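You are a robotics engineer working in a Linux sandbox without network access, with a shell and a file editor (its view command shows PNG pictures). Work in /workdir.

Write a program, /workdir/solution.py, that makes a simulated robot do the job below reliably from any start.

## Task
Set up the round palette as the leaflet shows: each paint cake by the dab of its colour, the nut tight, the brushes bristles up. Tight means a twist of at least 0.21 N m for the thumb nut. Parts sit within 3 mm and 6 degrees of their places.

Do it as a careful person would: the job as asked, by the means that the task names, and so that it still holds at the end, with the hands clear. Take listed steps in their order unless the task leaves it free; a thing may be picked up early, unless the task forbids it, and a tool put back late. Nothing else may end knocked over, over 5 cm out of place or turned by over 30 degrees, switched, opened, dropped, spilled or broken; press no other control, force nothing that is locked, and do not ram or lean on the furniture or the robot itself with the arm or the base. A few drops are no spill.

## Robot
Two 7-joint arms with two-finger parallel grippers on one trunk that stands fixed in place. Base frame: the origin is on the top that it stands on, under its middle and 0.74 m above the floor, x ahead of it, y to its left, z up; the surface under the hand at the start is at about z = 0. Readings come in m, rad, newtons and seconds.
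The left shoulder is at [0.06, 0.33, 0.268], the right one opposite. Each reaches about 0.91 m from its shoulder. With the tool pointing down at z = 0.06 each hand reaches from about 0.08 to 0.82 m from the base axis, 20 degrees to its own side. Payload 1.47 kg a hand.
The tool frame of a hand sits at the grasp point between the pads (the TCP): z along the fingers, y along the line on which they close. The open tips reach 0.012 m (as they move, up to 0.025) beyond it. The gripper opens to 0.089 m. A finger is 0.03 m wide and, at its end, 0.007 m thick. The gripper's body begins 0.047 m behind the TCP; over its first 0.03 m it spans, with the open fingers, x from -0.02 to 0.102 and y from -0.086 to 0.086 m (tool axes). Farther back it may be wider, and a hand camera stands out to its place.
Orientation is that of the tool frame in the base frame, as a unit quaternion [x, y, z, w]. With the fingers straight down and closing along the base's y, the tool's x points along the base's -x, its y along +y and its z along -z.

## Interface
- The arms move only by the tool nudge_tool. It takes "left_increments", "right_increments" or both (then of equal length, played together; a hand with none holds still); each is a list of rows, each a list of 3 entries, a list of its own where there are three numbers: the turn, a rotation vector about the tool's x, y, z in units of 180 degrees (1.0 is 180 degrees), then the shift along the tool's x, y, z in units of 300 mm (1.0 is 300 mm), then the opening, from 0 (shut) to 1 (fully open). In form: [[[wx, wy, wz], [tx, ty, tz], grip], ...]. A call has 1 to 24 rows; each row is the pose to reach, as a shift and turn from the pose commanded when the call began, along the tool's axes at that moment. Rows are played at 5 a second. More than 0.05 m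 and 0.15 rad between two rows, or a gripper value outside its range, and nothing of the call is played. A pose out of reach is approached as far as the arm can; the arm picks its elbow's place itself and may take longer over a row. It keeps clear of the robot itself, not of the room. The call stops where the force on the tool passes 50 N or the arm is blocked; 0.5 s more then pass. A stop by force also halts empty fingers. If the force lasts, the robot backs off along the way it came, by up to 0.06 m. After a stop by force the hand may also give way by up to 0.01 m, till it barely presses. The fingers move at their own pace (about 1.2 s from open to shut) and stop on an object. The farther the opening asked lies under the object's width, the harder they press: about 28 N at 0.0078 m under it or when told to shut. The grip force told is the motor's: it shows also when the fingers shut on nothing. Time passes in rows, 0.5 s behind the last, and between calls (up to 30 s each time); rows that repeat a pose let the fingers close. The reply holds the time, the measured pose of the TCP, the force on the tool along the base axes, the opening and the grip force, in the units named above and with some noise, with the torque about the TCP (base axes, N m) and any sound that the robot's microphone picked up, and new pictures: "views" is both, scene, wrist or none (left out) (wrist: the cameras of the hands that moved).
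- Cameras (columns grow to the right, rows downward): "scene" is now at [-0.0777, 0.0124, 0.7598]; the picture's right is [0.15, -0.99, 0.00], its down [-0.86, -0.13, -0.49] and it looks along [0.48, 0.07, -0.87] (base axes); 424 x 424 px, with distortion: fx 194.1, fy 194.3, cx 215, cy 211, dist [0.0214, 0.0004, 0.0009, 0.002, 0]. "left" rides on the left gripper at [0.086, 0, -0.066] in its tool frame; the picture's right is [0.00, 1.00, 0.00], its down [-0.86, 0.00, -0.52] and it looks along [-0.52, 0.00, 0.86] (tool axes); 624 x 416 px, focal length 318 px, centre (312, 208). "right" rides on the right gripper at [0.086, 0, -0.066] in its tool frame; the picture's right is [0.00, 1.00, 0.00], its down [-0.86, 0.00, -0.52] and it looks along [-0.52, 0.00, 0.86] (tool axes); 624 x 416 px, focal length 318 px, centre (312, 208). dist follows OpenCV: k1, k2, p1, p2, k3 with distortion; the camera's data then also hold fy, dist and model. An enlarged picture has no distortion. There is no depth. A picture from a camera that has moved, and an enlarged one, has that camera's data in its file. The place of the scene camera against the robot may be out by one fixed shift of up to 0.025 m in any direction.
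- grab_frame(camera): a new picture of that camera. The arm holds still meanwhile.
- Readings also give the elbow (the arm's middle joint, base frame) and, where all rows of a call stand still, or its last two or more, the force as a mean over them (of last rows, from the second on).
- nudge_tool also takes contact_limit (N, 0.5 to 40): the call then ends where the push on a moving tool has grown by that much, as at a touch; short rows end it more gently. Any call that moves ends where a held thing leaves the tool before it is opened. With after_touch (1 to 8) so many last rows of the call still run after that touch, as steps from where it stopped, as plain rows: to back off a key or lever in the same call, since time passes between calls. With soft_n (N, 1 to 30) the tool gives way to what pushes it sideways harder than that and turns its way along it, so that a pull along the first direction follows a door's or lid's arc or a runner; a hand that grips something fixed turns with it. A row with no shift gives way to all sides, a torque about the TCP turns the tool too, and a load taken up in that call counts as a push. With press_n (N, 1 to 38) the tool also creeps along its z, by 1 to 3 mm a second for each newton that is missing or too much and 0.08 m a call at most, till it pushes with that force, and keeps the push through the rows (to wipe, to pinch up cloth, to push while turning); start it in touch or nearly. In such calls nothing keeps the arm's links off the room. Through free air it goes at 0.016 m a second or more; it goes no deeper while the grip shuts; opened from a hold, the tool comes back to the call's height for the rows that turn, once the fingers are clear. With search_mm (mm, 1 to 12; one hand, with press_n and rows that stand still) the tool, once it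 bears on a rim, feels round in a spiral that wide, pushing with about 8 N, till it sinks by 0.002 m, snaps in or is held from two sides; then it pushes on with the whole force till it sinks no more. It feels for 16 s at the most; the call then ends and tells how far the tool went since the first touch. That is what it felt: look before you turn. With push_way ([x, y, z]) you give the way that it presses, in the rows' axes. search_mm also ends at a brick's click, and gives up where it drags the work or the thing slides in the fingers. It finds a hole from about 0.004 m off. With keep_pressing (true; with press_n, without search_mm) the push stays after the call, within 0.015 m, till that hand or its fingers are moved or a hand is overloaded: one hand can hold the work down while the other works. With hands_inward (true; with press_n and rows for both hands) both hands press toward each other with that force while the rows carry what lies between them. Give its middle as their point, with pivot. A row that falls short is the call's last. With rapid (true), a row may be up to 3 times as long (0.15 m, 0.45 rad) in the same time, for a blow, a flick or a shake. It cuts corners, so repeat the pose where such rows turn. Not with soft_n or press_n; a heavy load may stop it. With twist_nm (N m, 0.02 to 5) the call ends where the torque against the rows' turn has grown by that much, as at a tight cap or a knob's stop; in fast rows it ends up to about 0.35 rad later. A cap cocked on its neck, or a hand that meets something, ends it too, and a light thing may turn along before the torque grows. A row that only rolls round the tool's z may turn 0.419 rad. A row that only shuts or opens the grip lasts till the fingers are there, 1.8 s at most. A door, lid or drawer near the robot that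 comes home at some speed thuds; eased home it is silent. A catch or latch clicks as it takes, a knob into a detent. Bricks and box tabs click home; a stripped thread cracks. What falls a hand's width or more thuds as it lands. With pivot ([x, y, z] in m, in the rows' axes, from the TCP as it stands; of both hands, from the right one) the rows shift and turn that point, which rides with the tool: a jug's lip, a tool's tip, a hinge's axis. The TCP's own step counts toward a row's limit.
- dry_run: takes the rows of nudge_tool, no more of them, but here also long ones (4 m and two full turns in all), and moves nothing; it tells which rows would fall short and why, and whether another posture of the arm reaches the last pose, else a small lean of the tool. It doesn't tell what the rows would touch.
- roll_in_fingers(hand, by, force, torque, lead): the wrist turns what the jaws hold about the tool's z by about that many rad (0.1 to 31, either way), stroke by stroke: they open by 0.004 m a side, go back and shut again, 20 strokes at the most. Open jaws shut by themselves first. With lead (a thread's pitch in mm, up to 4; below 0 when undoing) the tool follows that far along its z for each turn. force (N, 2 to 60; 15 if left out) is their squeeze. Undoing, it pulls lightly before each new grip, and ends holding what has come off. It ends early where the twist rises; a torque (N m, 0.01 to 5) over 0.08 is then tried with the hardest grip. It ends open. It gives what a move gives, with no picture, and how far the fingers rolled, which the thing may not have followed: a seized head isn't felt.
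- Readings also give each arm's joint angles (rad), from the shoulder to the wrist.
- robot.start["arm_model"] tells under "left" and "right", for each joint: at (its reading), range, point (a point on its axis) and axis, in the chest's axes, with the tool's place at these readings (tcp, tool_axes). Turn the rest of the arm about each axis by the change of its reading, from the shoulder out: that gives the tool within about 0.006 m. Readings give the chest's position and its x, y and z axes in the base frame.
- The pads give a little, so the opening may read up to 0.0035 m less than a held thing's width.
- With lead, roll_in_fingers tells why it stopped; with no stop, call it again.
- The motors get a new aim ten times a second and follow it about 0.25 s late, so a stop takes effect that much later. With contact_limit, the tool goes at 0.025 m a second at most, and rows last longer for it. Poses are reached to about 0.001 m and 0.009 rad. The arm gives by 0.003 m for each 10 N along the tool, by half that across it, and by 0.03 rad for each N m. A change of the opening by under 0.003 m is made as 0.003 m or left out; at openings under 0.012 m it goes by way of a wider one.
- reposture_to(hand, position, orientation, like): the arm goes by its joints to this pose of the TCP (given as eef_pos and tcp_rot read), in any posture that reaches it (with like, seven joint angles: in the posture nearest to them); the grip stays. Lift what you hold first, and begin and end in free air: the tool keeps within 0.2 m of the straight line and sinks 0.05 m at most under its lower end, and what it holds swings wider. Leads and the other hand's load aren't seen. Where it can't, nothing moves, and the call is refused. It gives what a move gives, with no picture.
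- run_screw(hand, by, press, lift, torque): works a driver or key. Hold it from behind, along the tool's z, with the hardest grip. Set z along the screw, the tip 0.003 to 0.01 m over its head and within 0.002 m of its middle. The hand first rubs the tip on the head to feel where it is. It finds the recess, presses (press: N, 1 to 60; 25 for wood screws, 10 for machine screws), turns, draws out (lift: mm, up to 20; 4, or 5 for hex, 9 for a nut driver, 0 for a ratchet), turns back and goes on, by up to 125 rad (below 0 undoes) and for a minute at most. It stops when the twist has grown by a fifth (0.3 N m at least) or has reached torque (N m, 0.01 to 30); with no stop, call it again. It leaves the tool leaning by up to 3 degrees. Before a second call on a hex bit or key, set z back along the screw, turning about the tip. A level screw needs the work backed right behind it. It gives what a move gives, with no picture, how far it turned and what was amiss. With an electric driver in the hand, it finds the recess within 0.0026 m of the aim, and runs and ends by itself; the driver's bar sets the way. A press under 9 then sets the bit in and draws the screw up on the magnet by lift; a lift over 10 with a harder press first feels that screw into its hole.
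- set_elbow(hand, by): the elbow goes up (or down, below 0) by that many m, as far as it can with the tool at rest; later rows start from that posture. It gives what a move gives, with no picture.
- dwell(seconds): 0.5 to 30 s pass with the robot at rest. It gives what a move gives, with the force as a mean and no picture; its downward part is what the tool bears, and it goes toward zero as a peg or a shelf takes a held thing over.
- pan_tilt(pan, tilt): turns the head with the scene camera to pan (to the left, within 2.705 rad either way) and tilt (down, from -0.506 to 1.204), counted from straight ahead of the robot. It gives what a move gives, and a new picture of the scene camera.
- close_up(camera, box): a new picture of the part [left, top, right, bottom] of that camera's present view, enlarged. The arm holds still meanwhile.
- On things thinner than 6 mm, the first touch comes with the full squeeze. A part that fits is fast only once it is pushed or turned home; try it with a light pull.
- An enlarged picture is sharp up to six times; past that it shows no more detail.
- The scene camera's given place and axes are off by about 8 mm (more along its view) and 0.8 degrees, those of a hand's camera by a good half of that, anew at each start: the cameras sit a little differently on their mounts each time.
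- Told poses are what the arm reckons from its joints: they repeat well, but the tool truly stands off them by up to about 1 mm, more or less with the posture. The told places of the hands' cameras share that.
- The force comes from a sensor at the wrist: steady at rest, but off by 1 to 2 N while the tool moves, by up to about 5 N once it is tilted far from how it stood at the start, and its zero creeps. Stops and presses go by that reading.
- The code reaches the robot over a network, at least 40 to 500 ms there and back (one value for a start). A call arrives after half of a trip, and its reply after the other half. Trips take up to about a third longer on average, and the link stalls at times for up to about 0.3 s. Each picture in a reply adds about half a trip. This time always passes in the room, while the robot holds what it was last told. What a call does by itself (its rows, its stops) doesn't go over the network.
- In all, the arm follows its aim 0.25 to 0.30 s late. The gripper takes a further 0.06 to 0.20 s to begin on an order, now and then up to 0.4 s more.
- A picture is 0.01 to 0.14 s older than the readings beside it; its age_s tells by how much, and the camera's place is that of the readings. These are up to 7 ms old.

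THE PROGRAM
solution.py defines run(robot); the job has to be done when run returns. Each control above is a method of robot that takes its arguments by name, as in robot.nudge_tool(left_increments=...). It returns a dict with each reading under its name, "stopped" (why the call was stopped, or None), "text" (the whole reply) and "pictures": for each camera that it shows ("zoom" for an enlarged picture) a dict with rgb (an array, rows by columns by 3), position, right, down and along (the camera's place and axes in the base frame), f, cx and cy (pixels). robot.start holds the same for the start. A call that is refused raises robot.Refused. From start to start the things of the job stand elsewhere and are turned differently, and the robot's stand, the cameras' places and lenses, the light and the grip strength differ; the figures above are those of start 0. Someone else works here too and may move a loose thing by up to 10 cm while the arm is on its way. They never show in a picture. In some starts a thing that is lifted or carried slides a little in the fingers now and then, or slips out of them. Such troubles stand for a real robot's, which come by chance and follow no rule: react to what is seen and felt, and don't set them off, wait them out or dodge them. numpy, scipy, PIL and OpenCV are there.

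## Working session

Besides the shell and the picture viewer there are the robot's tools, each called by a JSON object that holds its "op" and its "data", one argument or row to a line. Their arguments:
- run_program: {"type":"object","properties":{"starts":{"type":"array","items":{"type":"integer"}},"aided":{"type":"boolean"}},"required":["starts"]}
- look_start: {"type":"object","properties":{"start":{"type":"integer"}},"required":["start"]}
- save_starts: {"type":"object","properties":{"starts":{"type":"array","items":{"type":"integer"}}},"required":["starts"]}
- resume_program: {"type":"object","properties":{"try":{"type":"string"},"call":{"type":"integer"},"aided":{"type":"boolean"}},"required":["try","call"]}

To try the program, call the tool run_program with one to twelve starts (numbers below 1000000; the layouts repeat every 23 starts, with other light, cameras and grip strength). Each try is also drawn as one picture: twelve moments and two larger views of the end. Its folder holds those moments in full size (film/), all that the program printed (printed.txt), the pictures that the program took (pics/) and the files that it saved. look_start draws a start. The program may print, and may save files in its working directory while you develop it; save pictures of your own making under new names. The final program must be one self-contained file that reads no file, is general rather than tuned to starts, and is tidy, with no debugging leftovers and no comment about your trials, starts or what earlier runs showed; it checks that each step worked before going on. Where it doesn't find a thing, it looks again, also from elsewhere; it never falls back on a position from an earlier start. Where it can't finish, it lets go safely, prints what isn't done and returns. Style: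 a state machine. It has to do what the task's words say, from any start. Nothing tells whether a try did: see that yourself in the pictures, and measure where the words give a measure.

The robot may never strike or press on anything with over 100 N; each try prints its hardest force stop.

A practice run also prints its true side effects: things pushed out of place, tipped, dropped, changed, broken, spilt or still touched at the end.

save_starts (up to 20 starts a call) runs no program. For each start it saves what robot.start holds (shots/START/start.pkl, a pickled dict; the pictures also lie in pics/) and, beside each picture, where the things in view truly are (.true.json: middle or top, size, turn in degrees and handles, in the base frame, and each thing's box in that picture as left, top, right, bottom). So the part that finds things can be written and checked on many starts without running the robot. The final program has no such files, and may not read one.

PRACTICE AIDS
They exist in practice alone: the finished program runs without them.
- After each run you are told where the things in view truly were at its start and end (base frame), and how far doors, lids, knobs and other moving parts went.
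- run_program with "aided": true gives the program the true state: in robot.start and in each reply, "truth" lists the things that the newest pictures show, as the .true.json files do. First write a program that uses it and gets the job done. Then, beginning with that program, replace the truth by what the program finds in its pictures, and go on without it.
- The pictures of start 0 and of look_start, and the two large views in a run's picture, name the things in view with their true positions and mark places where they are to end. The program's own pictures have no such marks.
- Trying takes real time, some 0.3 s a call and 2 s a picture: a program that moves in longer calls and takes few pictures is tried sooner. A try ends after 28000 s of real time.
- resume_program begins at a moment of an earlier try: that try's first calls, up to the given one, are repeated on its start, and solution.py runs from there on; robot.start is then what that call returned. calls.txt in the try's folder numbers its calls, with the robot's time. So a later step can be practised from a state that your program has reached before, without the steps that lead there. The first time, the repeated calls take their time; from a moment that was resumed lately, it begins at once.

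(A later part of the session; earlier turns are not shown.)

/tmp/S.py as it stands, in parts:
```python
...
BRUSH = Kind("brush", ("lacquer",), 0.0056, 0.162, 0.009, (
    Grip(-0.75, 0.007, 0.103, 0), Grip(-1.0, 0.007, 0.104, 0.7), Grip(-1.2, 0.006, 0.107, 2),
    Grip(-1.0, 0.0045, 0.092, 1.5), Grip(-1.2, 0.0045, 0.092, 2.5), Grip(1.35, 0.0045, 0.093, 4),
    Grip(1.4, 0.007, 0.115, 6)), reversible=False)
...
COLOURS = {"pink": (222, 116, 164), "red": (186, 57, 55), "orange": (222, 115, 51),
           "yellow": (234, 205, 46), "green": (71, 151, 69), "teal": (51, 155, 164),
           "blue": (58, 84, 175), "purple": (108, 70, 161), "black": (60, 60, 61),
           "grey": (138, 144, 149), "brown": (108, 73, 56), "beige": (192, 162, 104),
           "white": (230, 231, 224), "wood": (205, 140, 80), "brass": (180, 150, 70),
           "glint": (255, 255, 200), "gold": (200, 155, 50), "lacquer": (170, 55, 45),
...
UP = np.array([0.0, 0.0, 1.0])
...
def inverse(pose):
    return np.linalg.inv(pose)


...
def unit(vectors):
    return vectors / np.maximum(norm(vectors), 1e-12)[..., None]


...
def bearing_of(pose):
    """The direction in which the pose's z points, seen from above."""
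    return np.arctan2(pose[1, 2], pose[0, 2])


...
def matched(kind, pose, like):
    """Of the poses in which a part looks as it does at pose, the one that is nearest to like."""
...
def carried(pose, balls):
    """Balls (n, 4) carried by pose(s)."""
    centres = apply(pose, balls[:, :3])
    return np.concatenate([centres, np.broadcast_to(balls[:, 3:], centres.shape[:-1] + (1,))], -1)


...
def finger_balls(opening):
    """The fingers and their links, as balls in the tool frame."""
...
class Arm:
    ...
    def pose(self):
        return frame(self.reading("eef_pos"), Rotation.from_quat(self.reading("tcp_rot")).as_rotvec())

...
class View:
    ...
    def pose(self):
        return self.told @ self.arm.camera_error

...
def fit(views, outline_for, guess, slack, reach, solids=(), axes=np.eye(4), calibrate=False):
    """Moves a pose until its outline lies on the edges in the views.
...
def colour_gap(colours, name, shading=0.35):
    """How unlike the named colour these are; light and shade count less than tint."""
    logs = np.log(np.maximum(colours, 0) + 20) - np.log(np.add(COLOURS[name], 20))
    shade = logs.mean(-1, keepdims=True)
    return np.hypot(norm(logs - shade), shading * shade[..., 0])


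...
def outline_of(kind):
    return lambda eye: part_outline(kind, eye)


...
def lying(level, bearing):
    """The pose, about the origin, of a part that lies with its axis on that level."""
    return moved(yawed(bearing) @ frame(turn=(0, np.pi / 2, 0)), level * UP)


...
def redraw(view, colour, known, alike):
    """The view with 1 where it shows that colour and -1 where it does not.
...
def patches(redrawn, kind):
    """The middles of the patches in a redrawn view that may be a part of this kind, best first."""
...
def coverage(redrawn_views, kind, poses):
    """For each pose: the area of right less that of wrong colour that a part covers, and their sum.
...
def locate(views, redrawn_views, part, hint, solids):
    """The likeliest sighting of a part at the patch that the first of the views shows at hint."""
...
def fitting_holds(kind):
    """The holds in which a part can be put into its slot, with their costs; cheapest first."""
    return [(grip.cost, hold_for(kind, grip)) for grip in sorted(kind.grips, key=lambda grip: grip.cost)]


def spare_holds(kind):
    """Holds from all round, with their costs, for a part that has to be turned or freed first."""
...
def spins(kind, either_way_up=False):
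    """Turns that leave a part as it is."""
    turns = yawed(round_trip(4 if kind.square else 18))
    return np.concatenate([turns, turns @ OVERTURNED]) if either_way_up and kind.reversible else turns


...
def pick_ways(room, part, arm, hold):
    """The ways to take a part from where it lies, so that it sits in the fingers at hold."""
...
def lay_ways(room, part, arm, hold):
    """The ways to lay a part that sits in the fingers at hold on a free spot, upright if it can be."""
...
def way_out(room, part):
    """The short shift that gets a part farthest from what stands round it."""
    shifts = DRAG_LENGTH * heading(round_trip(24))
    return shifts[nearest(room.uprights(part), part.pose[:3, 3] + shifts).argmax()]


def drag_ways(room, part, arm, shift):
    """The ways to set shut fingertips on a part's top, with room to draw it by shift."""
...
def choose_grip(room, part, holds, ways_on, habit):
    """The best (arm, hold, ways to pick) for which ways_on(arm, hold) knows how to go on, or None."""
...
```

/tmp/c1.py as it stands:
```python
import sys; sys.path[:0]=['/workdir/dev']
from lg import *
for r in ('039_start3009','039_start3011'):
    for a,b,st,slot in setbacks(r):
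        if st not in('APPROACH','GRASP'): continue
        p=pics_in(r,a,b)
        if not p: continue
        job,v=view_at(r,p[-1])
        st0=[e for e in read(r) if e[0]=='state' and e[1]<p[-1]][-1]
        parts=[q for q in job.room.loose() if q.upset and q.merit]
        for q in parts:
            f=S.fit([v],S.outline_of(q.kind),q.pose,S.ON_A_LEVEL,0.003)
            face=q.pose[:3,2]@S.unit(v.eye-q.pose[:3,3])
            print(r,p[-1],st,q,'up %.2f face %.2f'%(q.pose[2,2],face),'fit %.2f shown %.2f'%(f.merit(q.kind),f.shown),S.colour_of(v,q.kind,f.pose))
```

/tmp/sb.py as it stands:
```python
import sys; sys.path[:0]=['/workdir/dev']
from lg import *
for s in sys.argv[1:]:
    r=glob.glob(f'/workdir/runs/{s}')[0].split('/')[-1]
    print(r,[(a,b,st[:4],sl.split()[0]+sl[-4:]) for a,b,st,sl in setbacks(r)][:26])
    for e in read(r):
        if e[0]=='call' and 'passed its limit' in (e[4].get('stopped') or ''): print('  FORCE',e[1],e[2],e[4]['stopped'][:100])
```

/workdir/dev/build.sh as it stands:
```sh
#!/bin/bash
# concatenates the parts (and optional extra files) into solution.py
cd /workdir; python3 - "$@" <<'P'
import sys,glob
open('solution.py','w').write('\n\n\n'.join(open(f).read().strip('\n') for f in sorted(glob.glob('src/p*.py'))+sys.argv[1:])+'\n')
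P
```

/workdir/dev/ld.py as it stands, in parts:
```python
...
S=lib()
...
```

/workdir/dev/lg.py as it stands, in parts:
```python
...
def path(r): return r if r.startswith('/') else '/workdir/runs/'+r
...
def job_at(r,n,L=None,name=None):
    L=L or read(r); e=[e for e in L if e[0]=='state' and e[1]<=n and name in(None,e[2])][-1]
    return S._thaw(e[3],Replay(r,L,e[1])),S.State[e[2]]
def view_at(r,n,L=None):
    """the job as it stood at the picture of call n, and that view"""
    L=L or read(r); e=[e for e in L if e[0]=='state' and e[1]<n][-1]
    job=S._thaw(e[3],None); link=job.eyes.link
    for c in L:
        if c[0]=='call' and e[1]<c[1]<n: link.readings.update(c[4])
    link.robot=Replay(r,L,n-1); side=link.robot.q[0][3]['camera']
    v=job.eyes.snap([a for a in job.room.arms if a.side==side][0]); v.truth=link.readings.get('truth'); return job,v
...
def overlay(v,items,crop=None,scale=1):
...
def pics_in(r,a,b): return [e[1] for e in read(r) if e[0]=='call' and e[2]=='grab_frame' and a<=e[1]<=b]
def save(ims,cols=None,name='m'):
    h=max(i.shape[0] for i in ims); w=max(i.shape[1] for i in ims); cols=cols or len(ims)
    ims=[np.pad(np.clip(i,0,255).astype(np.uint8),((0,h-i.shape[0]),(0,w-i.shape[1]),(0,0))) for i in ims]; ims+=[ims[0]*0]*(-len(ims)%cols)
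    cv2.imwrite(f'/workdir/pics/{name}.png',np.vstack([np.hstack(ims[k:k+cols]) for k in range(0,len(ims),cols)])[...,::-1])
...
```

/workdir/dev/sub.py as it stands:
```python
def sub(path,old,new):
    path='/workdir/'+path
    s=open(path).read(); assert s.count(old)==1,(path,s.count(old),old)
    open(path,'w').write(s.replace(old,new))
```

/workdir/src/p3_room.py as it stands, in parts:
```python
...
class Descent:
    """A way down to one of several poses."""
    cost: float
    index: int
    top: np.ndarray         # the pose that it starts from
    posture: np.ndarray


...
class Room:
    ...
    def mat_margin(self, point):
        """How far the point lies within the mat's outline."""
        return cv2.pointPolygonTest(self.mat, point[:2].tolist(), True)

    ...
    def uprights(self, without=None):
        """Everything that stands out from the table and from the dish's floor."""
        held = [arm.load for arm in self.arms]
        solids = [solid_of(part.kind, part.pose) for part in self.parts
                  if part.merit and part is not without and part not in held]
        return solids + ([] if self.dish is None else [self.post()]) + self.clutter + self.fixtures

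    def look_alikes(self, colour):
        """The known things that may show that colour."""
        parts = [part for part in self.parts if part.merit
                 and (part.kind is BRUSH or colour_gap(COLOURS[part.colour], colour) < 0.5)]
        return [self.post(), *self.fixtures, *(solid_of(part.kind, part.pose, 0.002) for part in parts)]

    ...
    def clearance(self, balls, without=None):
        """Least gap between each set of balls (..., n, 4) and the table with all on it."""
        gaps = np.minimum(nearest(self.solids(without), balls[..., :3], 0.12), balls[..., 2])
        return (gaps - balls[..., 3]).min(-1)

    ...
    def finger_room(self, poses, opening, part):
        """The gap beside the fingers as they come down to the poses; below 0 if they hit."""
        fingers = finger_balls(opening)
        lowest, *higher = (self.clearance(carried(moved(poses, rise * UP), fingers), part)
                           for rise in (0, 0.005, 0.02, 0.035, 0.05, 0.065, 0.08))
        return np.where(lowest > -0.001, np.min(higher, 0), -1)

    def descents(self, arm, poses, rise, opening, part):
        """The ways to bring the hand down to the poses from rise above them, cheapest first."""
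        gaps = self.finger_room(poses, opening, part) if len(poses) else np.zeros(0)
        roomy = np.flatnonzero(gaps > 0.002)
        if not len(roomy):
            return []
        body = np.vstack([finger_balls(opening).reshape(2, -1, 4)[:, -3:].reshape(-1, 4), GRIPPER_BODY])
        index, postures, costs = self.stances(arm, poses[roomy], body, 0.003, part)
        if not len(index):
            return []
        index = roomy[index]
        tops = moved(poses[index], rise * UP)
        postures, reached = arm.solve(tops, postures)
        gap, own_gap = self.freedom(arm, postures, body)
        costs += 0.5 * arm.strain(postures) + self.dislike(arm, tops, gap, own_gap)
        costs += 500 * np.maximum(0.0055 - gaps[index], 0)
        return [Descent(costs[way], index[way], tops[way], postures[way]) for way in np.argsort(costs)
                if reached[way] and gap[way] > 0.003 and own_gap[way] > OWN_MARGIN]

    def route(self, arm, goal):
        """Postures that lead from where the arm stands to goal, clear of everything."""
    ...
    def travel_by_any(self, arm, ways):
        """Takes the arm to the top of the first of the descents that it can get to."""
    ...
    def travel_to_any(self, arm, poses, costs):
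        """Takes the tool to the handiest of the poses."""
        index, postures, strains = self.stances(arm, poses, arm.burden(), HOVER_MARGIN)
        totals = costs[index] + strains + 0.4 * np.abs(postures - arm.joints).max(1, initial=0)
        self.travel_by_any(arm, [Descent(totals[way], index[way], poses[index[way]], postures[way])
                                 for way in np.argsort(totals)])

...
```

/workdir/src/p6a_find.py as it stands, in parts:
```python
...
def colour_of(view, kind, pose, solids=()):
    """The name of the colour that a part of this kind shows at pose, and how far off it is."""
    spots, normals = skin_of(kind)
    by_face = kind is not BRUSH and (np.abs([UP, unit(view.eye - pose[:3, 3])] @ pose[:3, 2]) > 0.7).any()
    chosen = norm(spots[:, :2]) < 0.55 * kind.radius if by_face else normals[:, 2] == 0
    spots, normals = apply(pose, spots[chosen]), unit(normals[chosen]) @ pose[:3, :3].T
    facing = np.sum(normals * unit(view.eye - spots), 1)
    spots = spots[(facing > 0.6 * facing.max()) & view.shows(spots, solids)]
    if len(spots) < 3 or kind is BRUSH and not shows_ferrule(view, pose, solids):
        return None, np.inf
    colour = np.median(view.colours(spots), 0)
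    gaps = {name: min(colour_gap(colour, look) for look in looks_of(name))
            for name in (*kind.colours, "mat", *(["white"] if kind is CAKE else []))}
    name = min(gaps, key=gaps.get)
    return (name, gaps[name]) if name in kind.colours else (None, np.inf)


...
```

```bash
cd /workdir && cat > /tmp/ed6.py <<'E'
import sys; sys.path[:0]=['/workdir/dev']
from sub import sub
sub('src/p3_room.py','''    """A way down to one of several poses."""
    cost: float
    index: int
''','''    """A way straight down to a pose."""
    cost: float
''')
sub('src/p3_room.py','''        return [Descent(costs[way], index[way], tops[way], postures[way]) for way in np.argsort(costs)''','''        return [Descent(costs[way], tops[way], postures[way]) for way in np.argsort(costs)''')
sub('src/p3_room.py','''[Descent(totals[way], index[way], poses[index[way]], postures[way])''','''[Descent(totals[way], poses[index[way]], postures[way])''')
E
python3 /tmp/ed6.py; python3 /tmp/sb.py 039_start3000 039_start3003 039_start3007 039_start3001; tail -n 8 runs/039_start3000/printed.txt; cat /tmp/big.py
```

```text
039_start3000 [(129, 135, 'CARR', 'yellowcake'), (192, 197, 'INSE', 'greencake'), (245, 250, 'CARR', 'bluecake'), (455, 459, 'CARR', 'thumb nut'), (489, 497, 'INSE', 'thumb nut'), (509, 517, 'INSE', 'thumb nut'), (529, 537, 'INSE', 'thumb nut'), (547, 555, 'INSE', 'thumb nut'), (558, 561, 'SET_', 'thumb nut'), (583, 587, 'SET_', 'thumb nut'), (616, 616, 'ALIG', 'thumb nut'), (745, 752, 'CARR', 'brushrush'), (754, 812, 'SEAR', 'brushrush'), (813, 873, 'SEAR', 'brushrush'), (874, 930, 'SEAR', 'brushrush'), (931, 982, 'SEAR', 'brushrush'), (983, 1040, 'SEAR', 'brushrush'), (1041, 1102, 'SEAR', 'brushrush'), (1103, 1161, 'SEAR', 'brushrush'), (1162, 1210, 'SEAR', 'brushrush'), (1211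, 1269, 'SEAR', 'brushrush'), (1270, 1330, 'SEAR', 'brushrush'), (1331, 1382, 'SEAR', 'brushrush'), (1383, 1443, 'SEAR', 'brushrush'), (1444, 1496, 'SEAR', 'brushrush')]
039_start3003 [(124, 127, 'CARR', 'yellowcake'), (256, 259, 'GRAS', 'greycake'), (280, 286, 'CARR', 'greycake'), (367, 370, 'CARR', 'brushlate'), (449, 453, 'CARR', 'thumb nut'), (456, 460, 'VERI', 'thumb nut'), (588, 592, 'INSE', 'brushrush'), (602, 606, 'INSE', 'brushrush'), (668, 675, 'CARR', 'brushrush'), (677, 682, 'VERI', 'brushrush'), (724, 726, 'DRAG', 'brushrush'), (737, 738, 'DRAG', 'brushrush'), (750, 752, 'DRAG', 'brushrush'), (764, 765, 'DRAG', 'brushrush'), (777, 778, 'DRAG', 'brushrush'), (790, 792, 'DRAG', 'brushrush'), (804, 805, 'DRAG', 'brushrush'), (817, 818, 'DRAG', 'brushrush'), (831, 832, 'DRAG', 'brushrush'), (843, 844, 'DRAG', 'brushrush'), (855, 857, 'DRAG', 'brushrush'), (869, 870, 'DRAG', 'brushrush'), (885, 887, 'DRAG', 'brushrush'), (901, 902, 'DRAG', 'brushrush')]
039_start3007 [(237, 243, 'CARR', 'greycake'), (285, 288, 'CARR', 'browncake'), (348, 352, 'CARR', 'brushlate'), (379, 384, 'INSE', 'brushlate'), (396, 401, 'INSE', 'brushlate'), (413, 413, 'ALIG', 'brushlate'), (419, 419, 'ALIG', 'brushlate'), (422, 424, 'SET_', 'brushlate'), (443, 445, 'SET_', 'brushlate'), (520, 524, 'CARR', 'thumb nut'), (551, 552, 'DRAG', 'thumb nut'), (563, 564, 'DRAG', 'thumb nut'), (565, 731, 'SEAR', 'thumb nut'), (751, 752, 'DRAG', 'thumb nut'), (764, 765, 'DRAG', 'thumb nut'), (776, 777, 'DRAG', 'thumb nut'), (789, 790, 'DRAG', 'thumb nut'), (804, 805, 'DRAG', 'thumb nut'), (819, 820, 'DRAG', 'thumb nut'), (830, 831, 'DRAG', 'thumb nut'), (842, 843, 'DRAG', 'thumb nut'), (877, 878, 'DRAG', 'thumb nut'), (917, 918, 'DRAG', 'thumb nut')]
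039_start3001 [(118, 118, 'GRAS', 'yellowcake'), (249, 253, 'CARR', 'greycake'), (295, 299, 'CARR', 'browncake'), (311, 313, 'APPR', 'browncake'), (314, 314, 'APPR', 'browncake'), (315, 315, 'APPR', 'browncake'), (316, 316, 'APPR', 'browncake'), (317, 317, 'APPR', 'browncake'), (318, 318, 'APPR', 'browncake'), (319, 319, 'APPR', 'browncake'), (320, 320, 'APPR', 'browncake'), (321, 321, 'APPR', 'browncake'), (322, 322, 'APPR', 'browncake'), (323, 323, 'APPR', 'browncake'), (324, 324, 'APPR', 'browncake'), (325, 325, 'APPR', 'browncake')]
search: the brush is not to be found
search: the brush is not to be found
search: the brush is not to be found
search: the brush is not to be found
search: the brush is not to be found
search: the brush is not to be found
DEV STOP
calls 1496 sim 2809 real 4010 cpu 551
import sys; sys.path[:0]=['/workdir/dev']
from lg import *
ims=[]
for d in sorted(glob.glob(f'/workdir/runs/{sys.argv[1]}_*'),key=lambda d:int(d.split('start')[1])):
    if len(sys.argv)>2 and d.split('start')[1] not in sys.argv[2:]: continue
    fs=sorted(glob.glob(d+'/pics/*.png'),key=lambda f:int(f.split('/')[-1].split('_')[0]))
    for f in fs[-3:]:
        im=cv2.imread(f)[40:340,162:462,::-1].copy()
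        im=cv2.resize(im,None,fx=1.33,fy=1.33,interpolation=cv2.INTER_CUBIC)
        cv2.putText(im,d.split('start')[1]+' '+f.split('/')[-1][:-4],(5,25),0,.7,(255,255,0),2); ims.append(im)
save(ims,3)
```

```bash
cd /workdir && cat > /tmp/c2.py <<'E'
import sys; sys.path[:0]=['/workdir/dev']
from lg import *
r='039_start3000'
ps=pics_in(r,754,812); print(ps)
ims=[]
for n in ps[:6]:
    job,v=view_at(r,n); room=job.room; part=job.part
    if n==ps[0]: print([ (t['name'],t.get('centre')) for t in (v.truth or []) if 'brush' in t['name']], room.dish[:3,3])
    known, alike = room.uprights(), room.look_alikes(part.colour)
    w=S.redraw(v,part.colour,known,alike)
    hints=[h for h in S.patches(w,part.kind) if room.mat_margin(h)>-0.02][:6]
    g=[S.locate([v],[w],part,h,known) for h in hints]
    print(n,[(np.round(h[:2],3).tolist(),round(x.merit,2)) for h,x in zip(hints,g)])
    im=overlay(v,[(S.outline_of(part.kind),x.pose,known) for x in g])
    ims+= [im, np.repeat(((w.image+1)*127)[...,None],3,2)]
save(ims[:8],2)
E
python3 /tmp/c2.py
```

```text
[756, 758, 762, 766, 768, 770, 774, 777, 780, 782, 786, 788, 791, 793, 795, 797, 802, 804, 806, 808, 810, 812]
[] [ 0.224  -0.0093  0.    ]
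756 [([0.216, -0.059], np.float64(0.76)), ([0.282, -0.119], np.float64(0.06)), ([0.192, 0.016], np.float64(0.86))]
758 [([0.213, -0.056], np.float64(0.68)), ([0.186, 0.028], np.float64(0.72)), ([0.213, 0.139], np.float64(0.09))]
762 [([0.17, -0.001], np.float64(0.05)), ([0.29, -0.118], np.float64(0.03)), ([0.209, -0.097], np.float64(0.11))]
766 [([0.224, -0.055], np.float64(0.84)), ([0.284, -0.121], np.float64(0.49))]
768 [([0.224, -0.056], np.float64(0.93)), ([0.281, -0.122], np.float64(0.11))]
770 [([0.224, -0.056], np.float64(0.84)), ([0.284, -0.119], np.float64(0.12))]
```

View /workdir/pics/m.png

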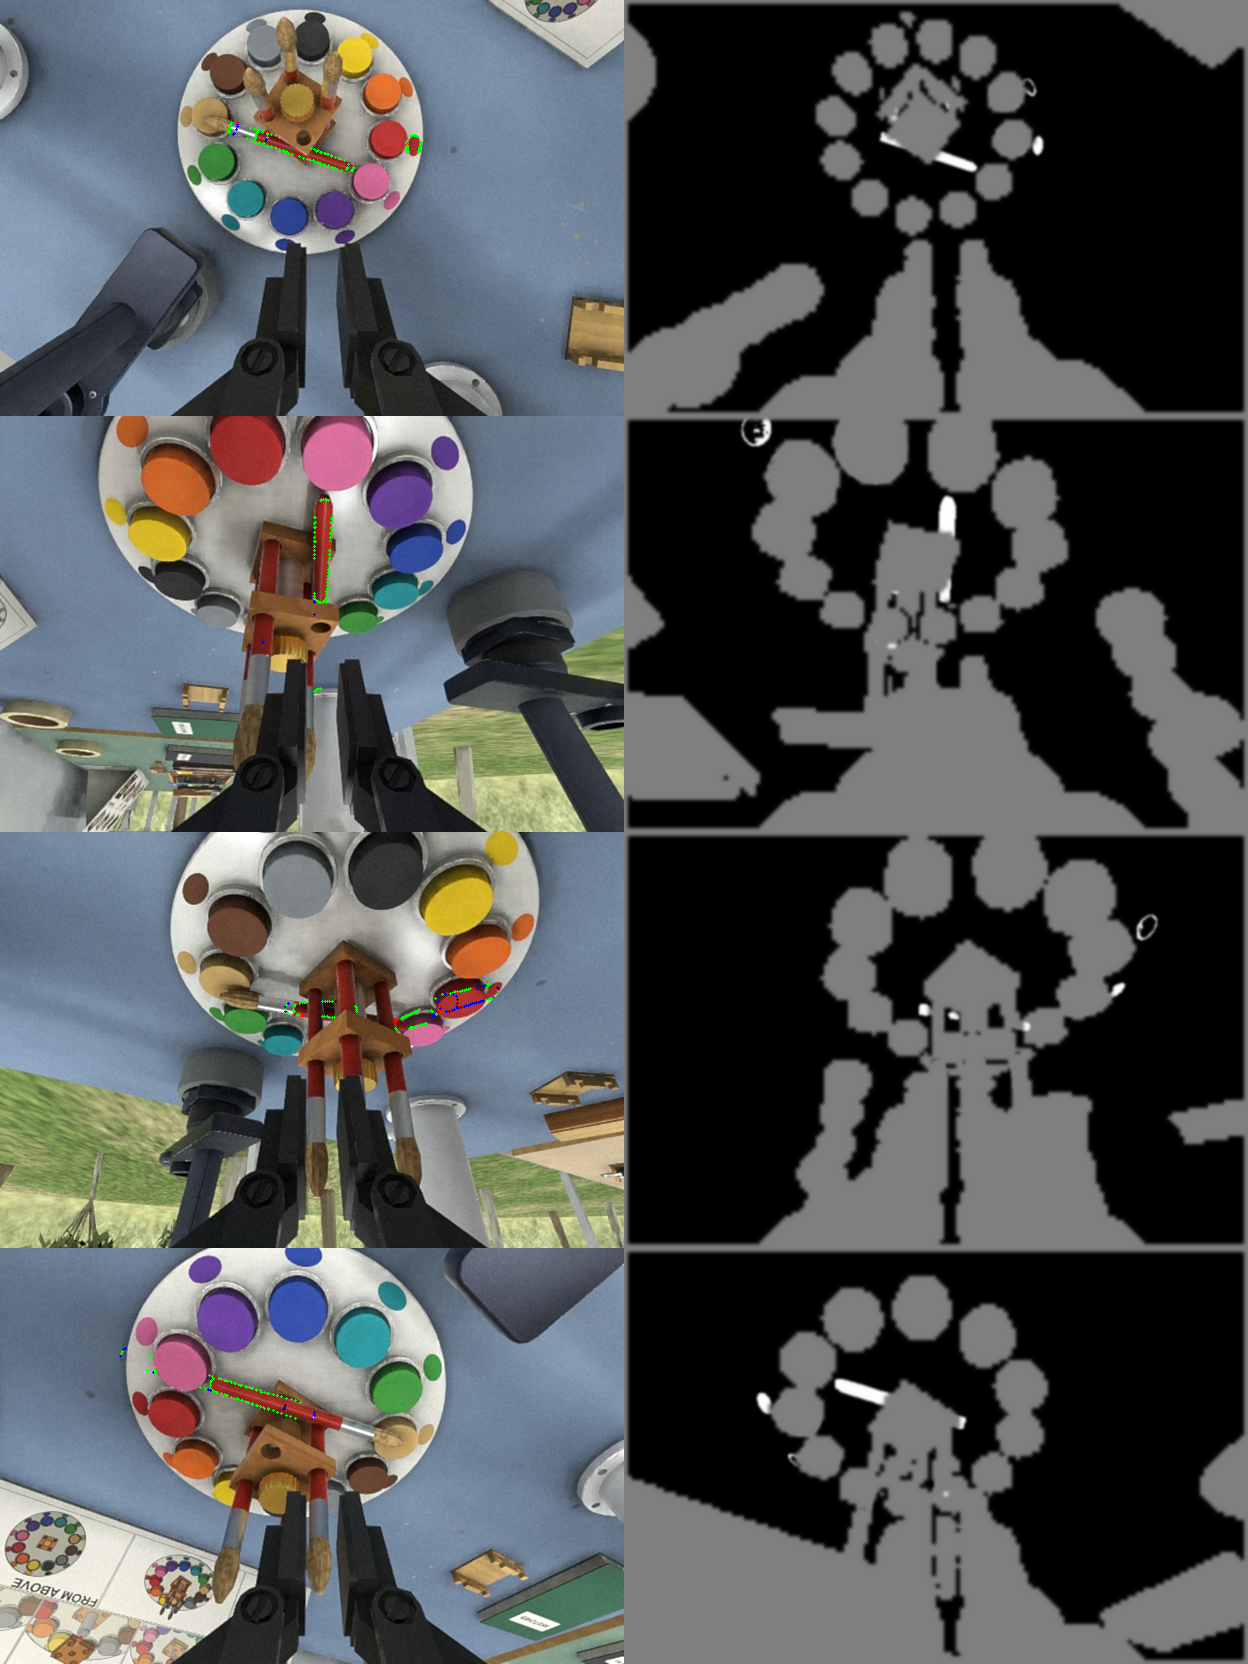

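```bash
cd /workdir && cat > /tmp/c3.py <<'E'
import sys; sys.path[:0]=['/workdir/dev']
from lg import *
r='039_start3000'
job,v=view_at(r,756); room=job.room; part=job.part
known, alike = room.uprights(), room.look_alikes(part.colour)
w=S.redraw(v,part.colour,known,alike)
hints=[h for h in S.patches(w,part.kind) if room.mat_margin(h)>-0.02][:6]
g=[S.locate([v],[w],part,h,known) for h in hints]
close=[view_at(r,n)[1] for n in (758,762,766)]
red=[S.redraw(c,part.colour,known,alike) for c in close]
ims=[]
for h,x in zip(hints,g):
    print('single',x.pose[:3,3],x.pose[:3,2],x.merit)
    f=S.locate([v,*close],[w,*red],part,h,known)
    ft=S.fit([v,*close],S.outline_of(part.kind),f.pose,S.ANY_WAY,0.003,known)
    b,a=S.coverage([w,*red],part.kind,f.pose[None])
    print('  joint',f.pose[:3,3],f.pose[:3,2],f.merit,'support',ft.support,ft.shown,'cov',b,a)
print([ (str(p)) for p in room.parts if p.merit and (p.kind is S.BRUSH or S.colour_gap(S.COLOURS[p.colour], 'lacquer') < 0.5)])
E
python3 /tmp/c3.py
```

```text
single [ 0.1947 -0.0182  0.0663] [-0.3328  0.7521  0.5689] 0.7590580787136846
  joint [ 0.2058 -0.001   0.0212] [-0.167   0.974  -0.1531] 0.21346737492797072 support 0.6428571428571429 0.7428571428571429 cov [0.1213] [0.3063]
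single [ 0.2704 -0.1178  0.042 ] [ 0.2498 -0.1903 -0.9494] 0.06135893510206568
  joint [ 0.2129 -0.0796  0.2064] [-0.3391 -0.0305  0.9403] 0.0 support 0.2907801418439716 1.0 cov [-0.0657] [0.066]
single [0.1971 0.0007 0.0177] [-0.3214  0.9341  0.1555] 0.8619147789687981
  joint [ 0.1973 -0.0031  0.0344] [-0.3024  0.952   0.0474] 0.2594366817847204 support 0.6904761904761905 1.0 cov [0.131] [0.3777]
['red paint cake', 'orange paint cake', 'brown paint cake', 'brush plate', 'brush plate', 'brush', 'brush', 'brush']
```

```bash
cd /workdir && cat >> /tmp/c3.py <<'E'
V=[v,*close]
pose=S.locate(V,[w,*red],part,hints[2],known).pose
for it in range(6):
    ft=S.fit(V,S.outline_of(part.kind),pose,S.ANY_WAY,0.005 if it<3 else 0.003,known); pose=ft.pose
    b,a=S.coverage([w,*red],part.kind,pose[None])
    print(it,pose[:3,3],pose[:3,2],ft.support,ft.shown,b,a,[np.round(S.coverage([x],part.kind,pose[None]),2).ravel() for x in (w,*red)])
ims=[]
for c,x in zip(V,[w,*red]):
    ims.append(overlay(c,[(S.outline_of(part.kind),pose,known)]))
save(ims,2)
E
python3 /tmp/c3.py | tail -6
```

```text
0 [ 0.1973 -0.0031  0.0344] [-0.302   0.9522  0.0471] 0.7033492822966507 1.0 [0.1309] [0.3792] [array([0.32, 0.43]), array([0.13, 0.34]), array([-0.22,  0.37]), array([0.29, 0.38])]
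1 [ 0.1973 -0.0031  0.0344] [-0.3019  0.9522  0.0471] 0.7033492822966507 1.0 [0.1308] [0.3792] [array([0.32, 0.43]), array([0.13, 0.34]), array([-0.22,  0.37]), array([0.29, 0.38])]
2 [ 0.1973 -0.0031  0.0344] [-0.3018  0.9522  0.0467] 0.7047619047619048 1.0 [0.1309] [0.3798] [array([0.32, 0.43]), array([0.13, 0.34]), array([-0.22,  0.37]), array([0.29, 0.38])]
3 [ 0.1973 -0.0031  0.0344] [-0.3027  0.9519  0.0477] 0.6842105263157895 1.0 [0.1312] [0.3773] [array([0.32, 0.43]), array([0.13, 0.34]), array([-0.22,  0.36]), array([0.3 , 0.38])]
4 [ 0.1973 -0.0031  0.0344] [-0.3029  0.9518  0.048 ] 0.69377990430622 1.0 [0.1313] [0.3774] [array([0.32, 0.43]), array([0.13, 0.34]), array([-0.22,  0.37]), array([0.3 , 0.38])]
5 [ 0.1973 -0.0031  0.0344] [-0.3028  0.9518  0.048 ] 0.6842105263157895 1.0 [0.131] [0.3774] [array([0.32, 0.43]), array([0.13, 0.34]), array([-0.22,  0.37]), array([0.3 , 0.38])]
```

View /workdir/pics/m.png

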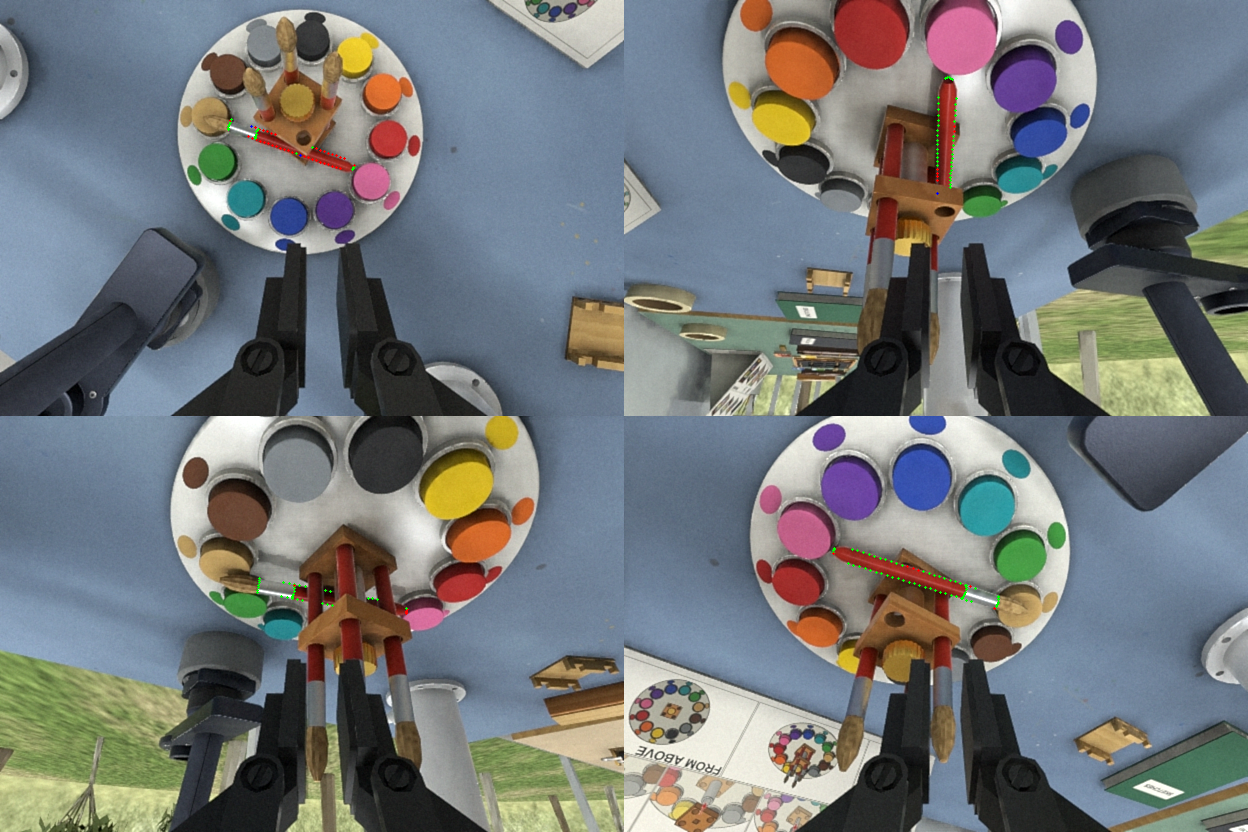

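```bash
cd /workdir && cat > /tmp/c4.py <<'E'
import sys,time; sys.path[:0]=['/workdir/dev']
from lg import *
from functools import partial
for r,n,name in (('039_start3007',551,'DRAG'),('039_start3007',764,'DRAG'),('039_start3003',724,'DRAG')):
    job,_=job_at(r,n,name=name); room,part=job.room,job.part
    shift=S.way_out(room,part)
    print(r,part,(S.inverse(room.dish)@part.pose)[:3,3],part.pose[:3,2],shift,[len(S.drag_ways(room,part,a,shift)) for a in room.arms])
job,_=job_at('039_start3001',314,name='APPROACH'); room,part=job.room,job.part
to_slot, to_mat = partial(S.place_ways, room, part, job.slot), partial(S.lay_ways, room, part)
arm,hold,picks=S.choose_grip(room, part, S.fitting_holds(part.kind), to_slot, job.arm) or S.choose_grip(room, part, S.spare_holds(part.kind), to_mat, job.arm)
print(arm.side,len(picks))
room.travel=lambda arm,pose,posture: print('route',len(room.route(arm,posture)))
t=time.time(); print(room.travel_by_any(arm,picks).cost,time.time()-t)
E
python3 /tmp/c4.py
```

```text
039_start3007 thumb nut [0.013  0.0388 0.0265] [-0.216   0.9764 -0.0025] [-0.008   0.0139  0.    ] [25, 24]
039_start3007 thumb nut [0.0134 0.0383 0.0263] [-0.2033  0.979  -0.0182] [-0.008   0.0139  0.    ] [25, 24]
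039_start3003 brush [-0.1001 -0.0269  0.0232] [-0.9523 -0.2383 -0.1906] [-0.0155 -0.0041  0.    ] [0, 0]
left 2
route 3
14.253915003331471 0.8707051277160645
```

```bash
cd /workdir && cat > /tmp/c5.py <<'E'
import sys,time; sys.path[:0]=['/workdir/dev']
from lg import *
job,_=job_at('039_start3003',724,name='DRAG'); room,part=job.room,job.part; kind=part.kind
print(room.dish[:3,3],part.pose[:3,3],part.pose[:3,2])
pose=S.matched(kind,part.pose,S.lying(0,S.bearing_of(part.pose)))
n=0
for c,hold in S.spare_holds(kind):
    tools=pose@S.spins(kind,True)@S.inverse(hold)
    tools=tools[(np.abs(tools[:,2,1])<0.1)&(tools[:,2,2]<-0.5)]
    if not len(tools): continue
    g=room.finger_room(tools,2*kind.radius+S.FINGER_PLAY,part)
    if g.max()>0.002:
        body=np.vstack([S.finger_balls(.025).reshape(2,-1,4)[:,-3:].reshape(-1,4),S.GRIPPER_BODY])
        print(round(c,2),tools[0,:3,3],tools[0,:3,2],g,room.clearance(S.carried(tools,body),part),[len(S.pick_ways(room,part,a,hold)) for a in room.arms],[len(S.lay_ways(room,part,a,hold)) for a in room.arms])
E
python3 /tmp/c5.py | head -30
```

```text
[ 0.3506 -0.2194  0.    ] [ 0.2503 -0.246   0.0232] [-0.9523 -0.2383 -0.1906]
2.05 [ 0.2032 -0.2578  0.0297] [ 0.5353  0.134  -0.834 ] [0.0032] [0.0235] [0, 0] [115, 88]
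2.05 [ 0.2032 -0.2578  0.0297] [ 0.5353  0.134  -0.834 ] [0.0032] [0.0319] [0, 0] [110, 91]
3.3 [ 0.2084 -0.2565  0.0361] [ 0.1849  0.0463 -0.9817] [0.0054] [0.0338] [0, 0] [112, 101]
3.3 [ 0.2011 -0.2583  0.033 ] [ 0.5353  0.134  -0.834 ] [0.0071] [0.0269] [0, 0] [115, 85]
3.3 [ 0.1954 -0.2597  0.0273] [ 0.8041  0.2013 -0.5594] [0.0062] [-0.0269] [0, 0] [0, 0]
3.3 [ 0.1954 -0.2597  0.0273] [ 0.8041  0.2013 -0.5594] [0.0062] [0.0206] [0, 0] [69, 53]
3.3 [ 0.2011 -0.2583  0.033 ] [ 0.5353  0.134  -0.834 ] [0.0071] [0.0358] [0, 0] [110, 90]
3.3 [ 0.2084 -0.2565  0.0361] [ 0.1849  0.0463 -0.9817] [0.0054] [0.0338] [0, 0] [109, 110]
```

```bash
cd /workdir && echo "dict(setbacks=12, flings=(2,0.3,0,1,0.5))" > dev/opt.txt && bash dev/build.sh && python3 dev/lint.py 105; bash dev/build.sh dev/hook.py
```

```text
LONG 1380 106 by_face = kind is not BRUSH and (np.abs([UP, unit(view.eye - pose[:3, 
UNUSED arg dish_rim _eye
UNUSED arg dish_outline _eye
UNUSED def survey
UNUSED def choose
UNUSED def search
UNUSED def approach
UNUSED def drag
UNUSED def grasp
UNUSED def carry
UNUSED def align
UNUSED def tighten
UNUSED def release
UNUSED def verify
UNUSED def set_down
UNUSED def recover
UNUSED def review
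UNUSED def finish
lines 2430 triple blanks 0
```

```bash
cd /workdir && python3 - <<'E'
import sys; sys.path[:0]=['/workdir/dev']
from sub import sub
sub('src/p6a_find.py','''    by_face = kind is not BRUSH and (np.abs([UP, unit(view.eye - pose[:3, 3])] @ pose[:3, 2]) > 0.7).any()
''','''    squareness = max(abs(pose[2, 2]), abs(pose[:3, 2] @ unit(view.eye - pose[:3, 3])))
    by_face = squareness > 0.7 and kind is not BRUSH
''')
E
bash dev/build.sh && python3 dev/lint.py 105 | grep -v "UNUSED def"; bash dev/build.sh dev/hook.py; python3 /tmp/c1.py | head -2
```

```text
UNUSED arg dish_rim _eye
UNUSED arg dish_outline _eye
lines 2431 triple blanks 0
039_start3009 410 GRASP brush plate up -0.63 face -1.00 fit 0.95 shown 1.00 ('wood', np.float64(0.12691922619714677))
039_start3009 410 GRASP brush plate up -1.00 face -0.66 fit 0.00 shown 0.00 (None, inf)
```

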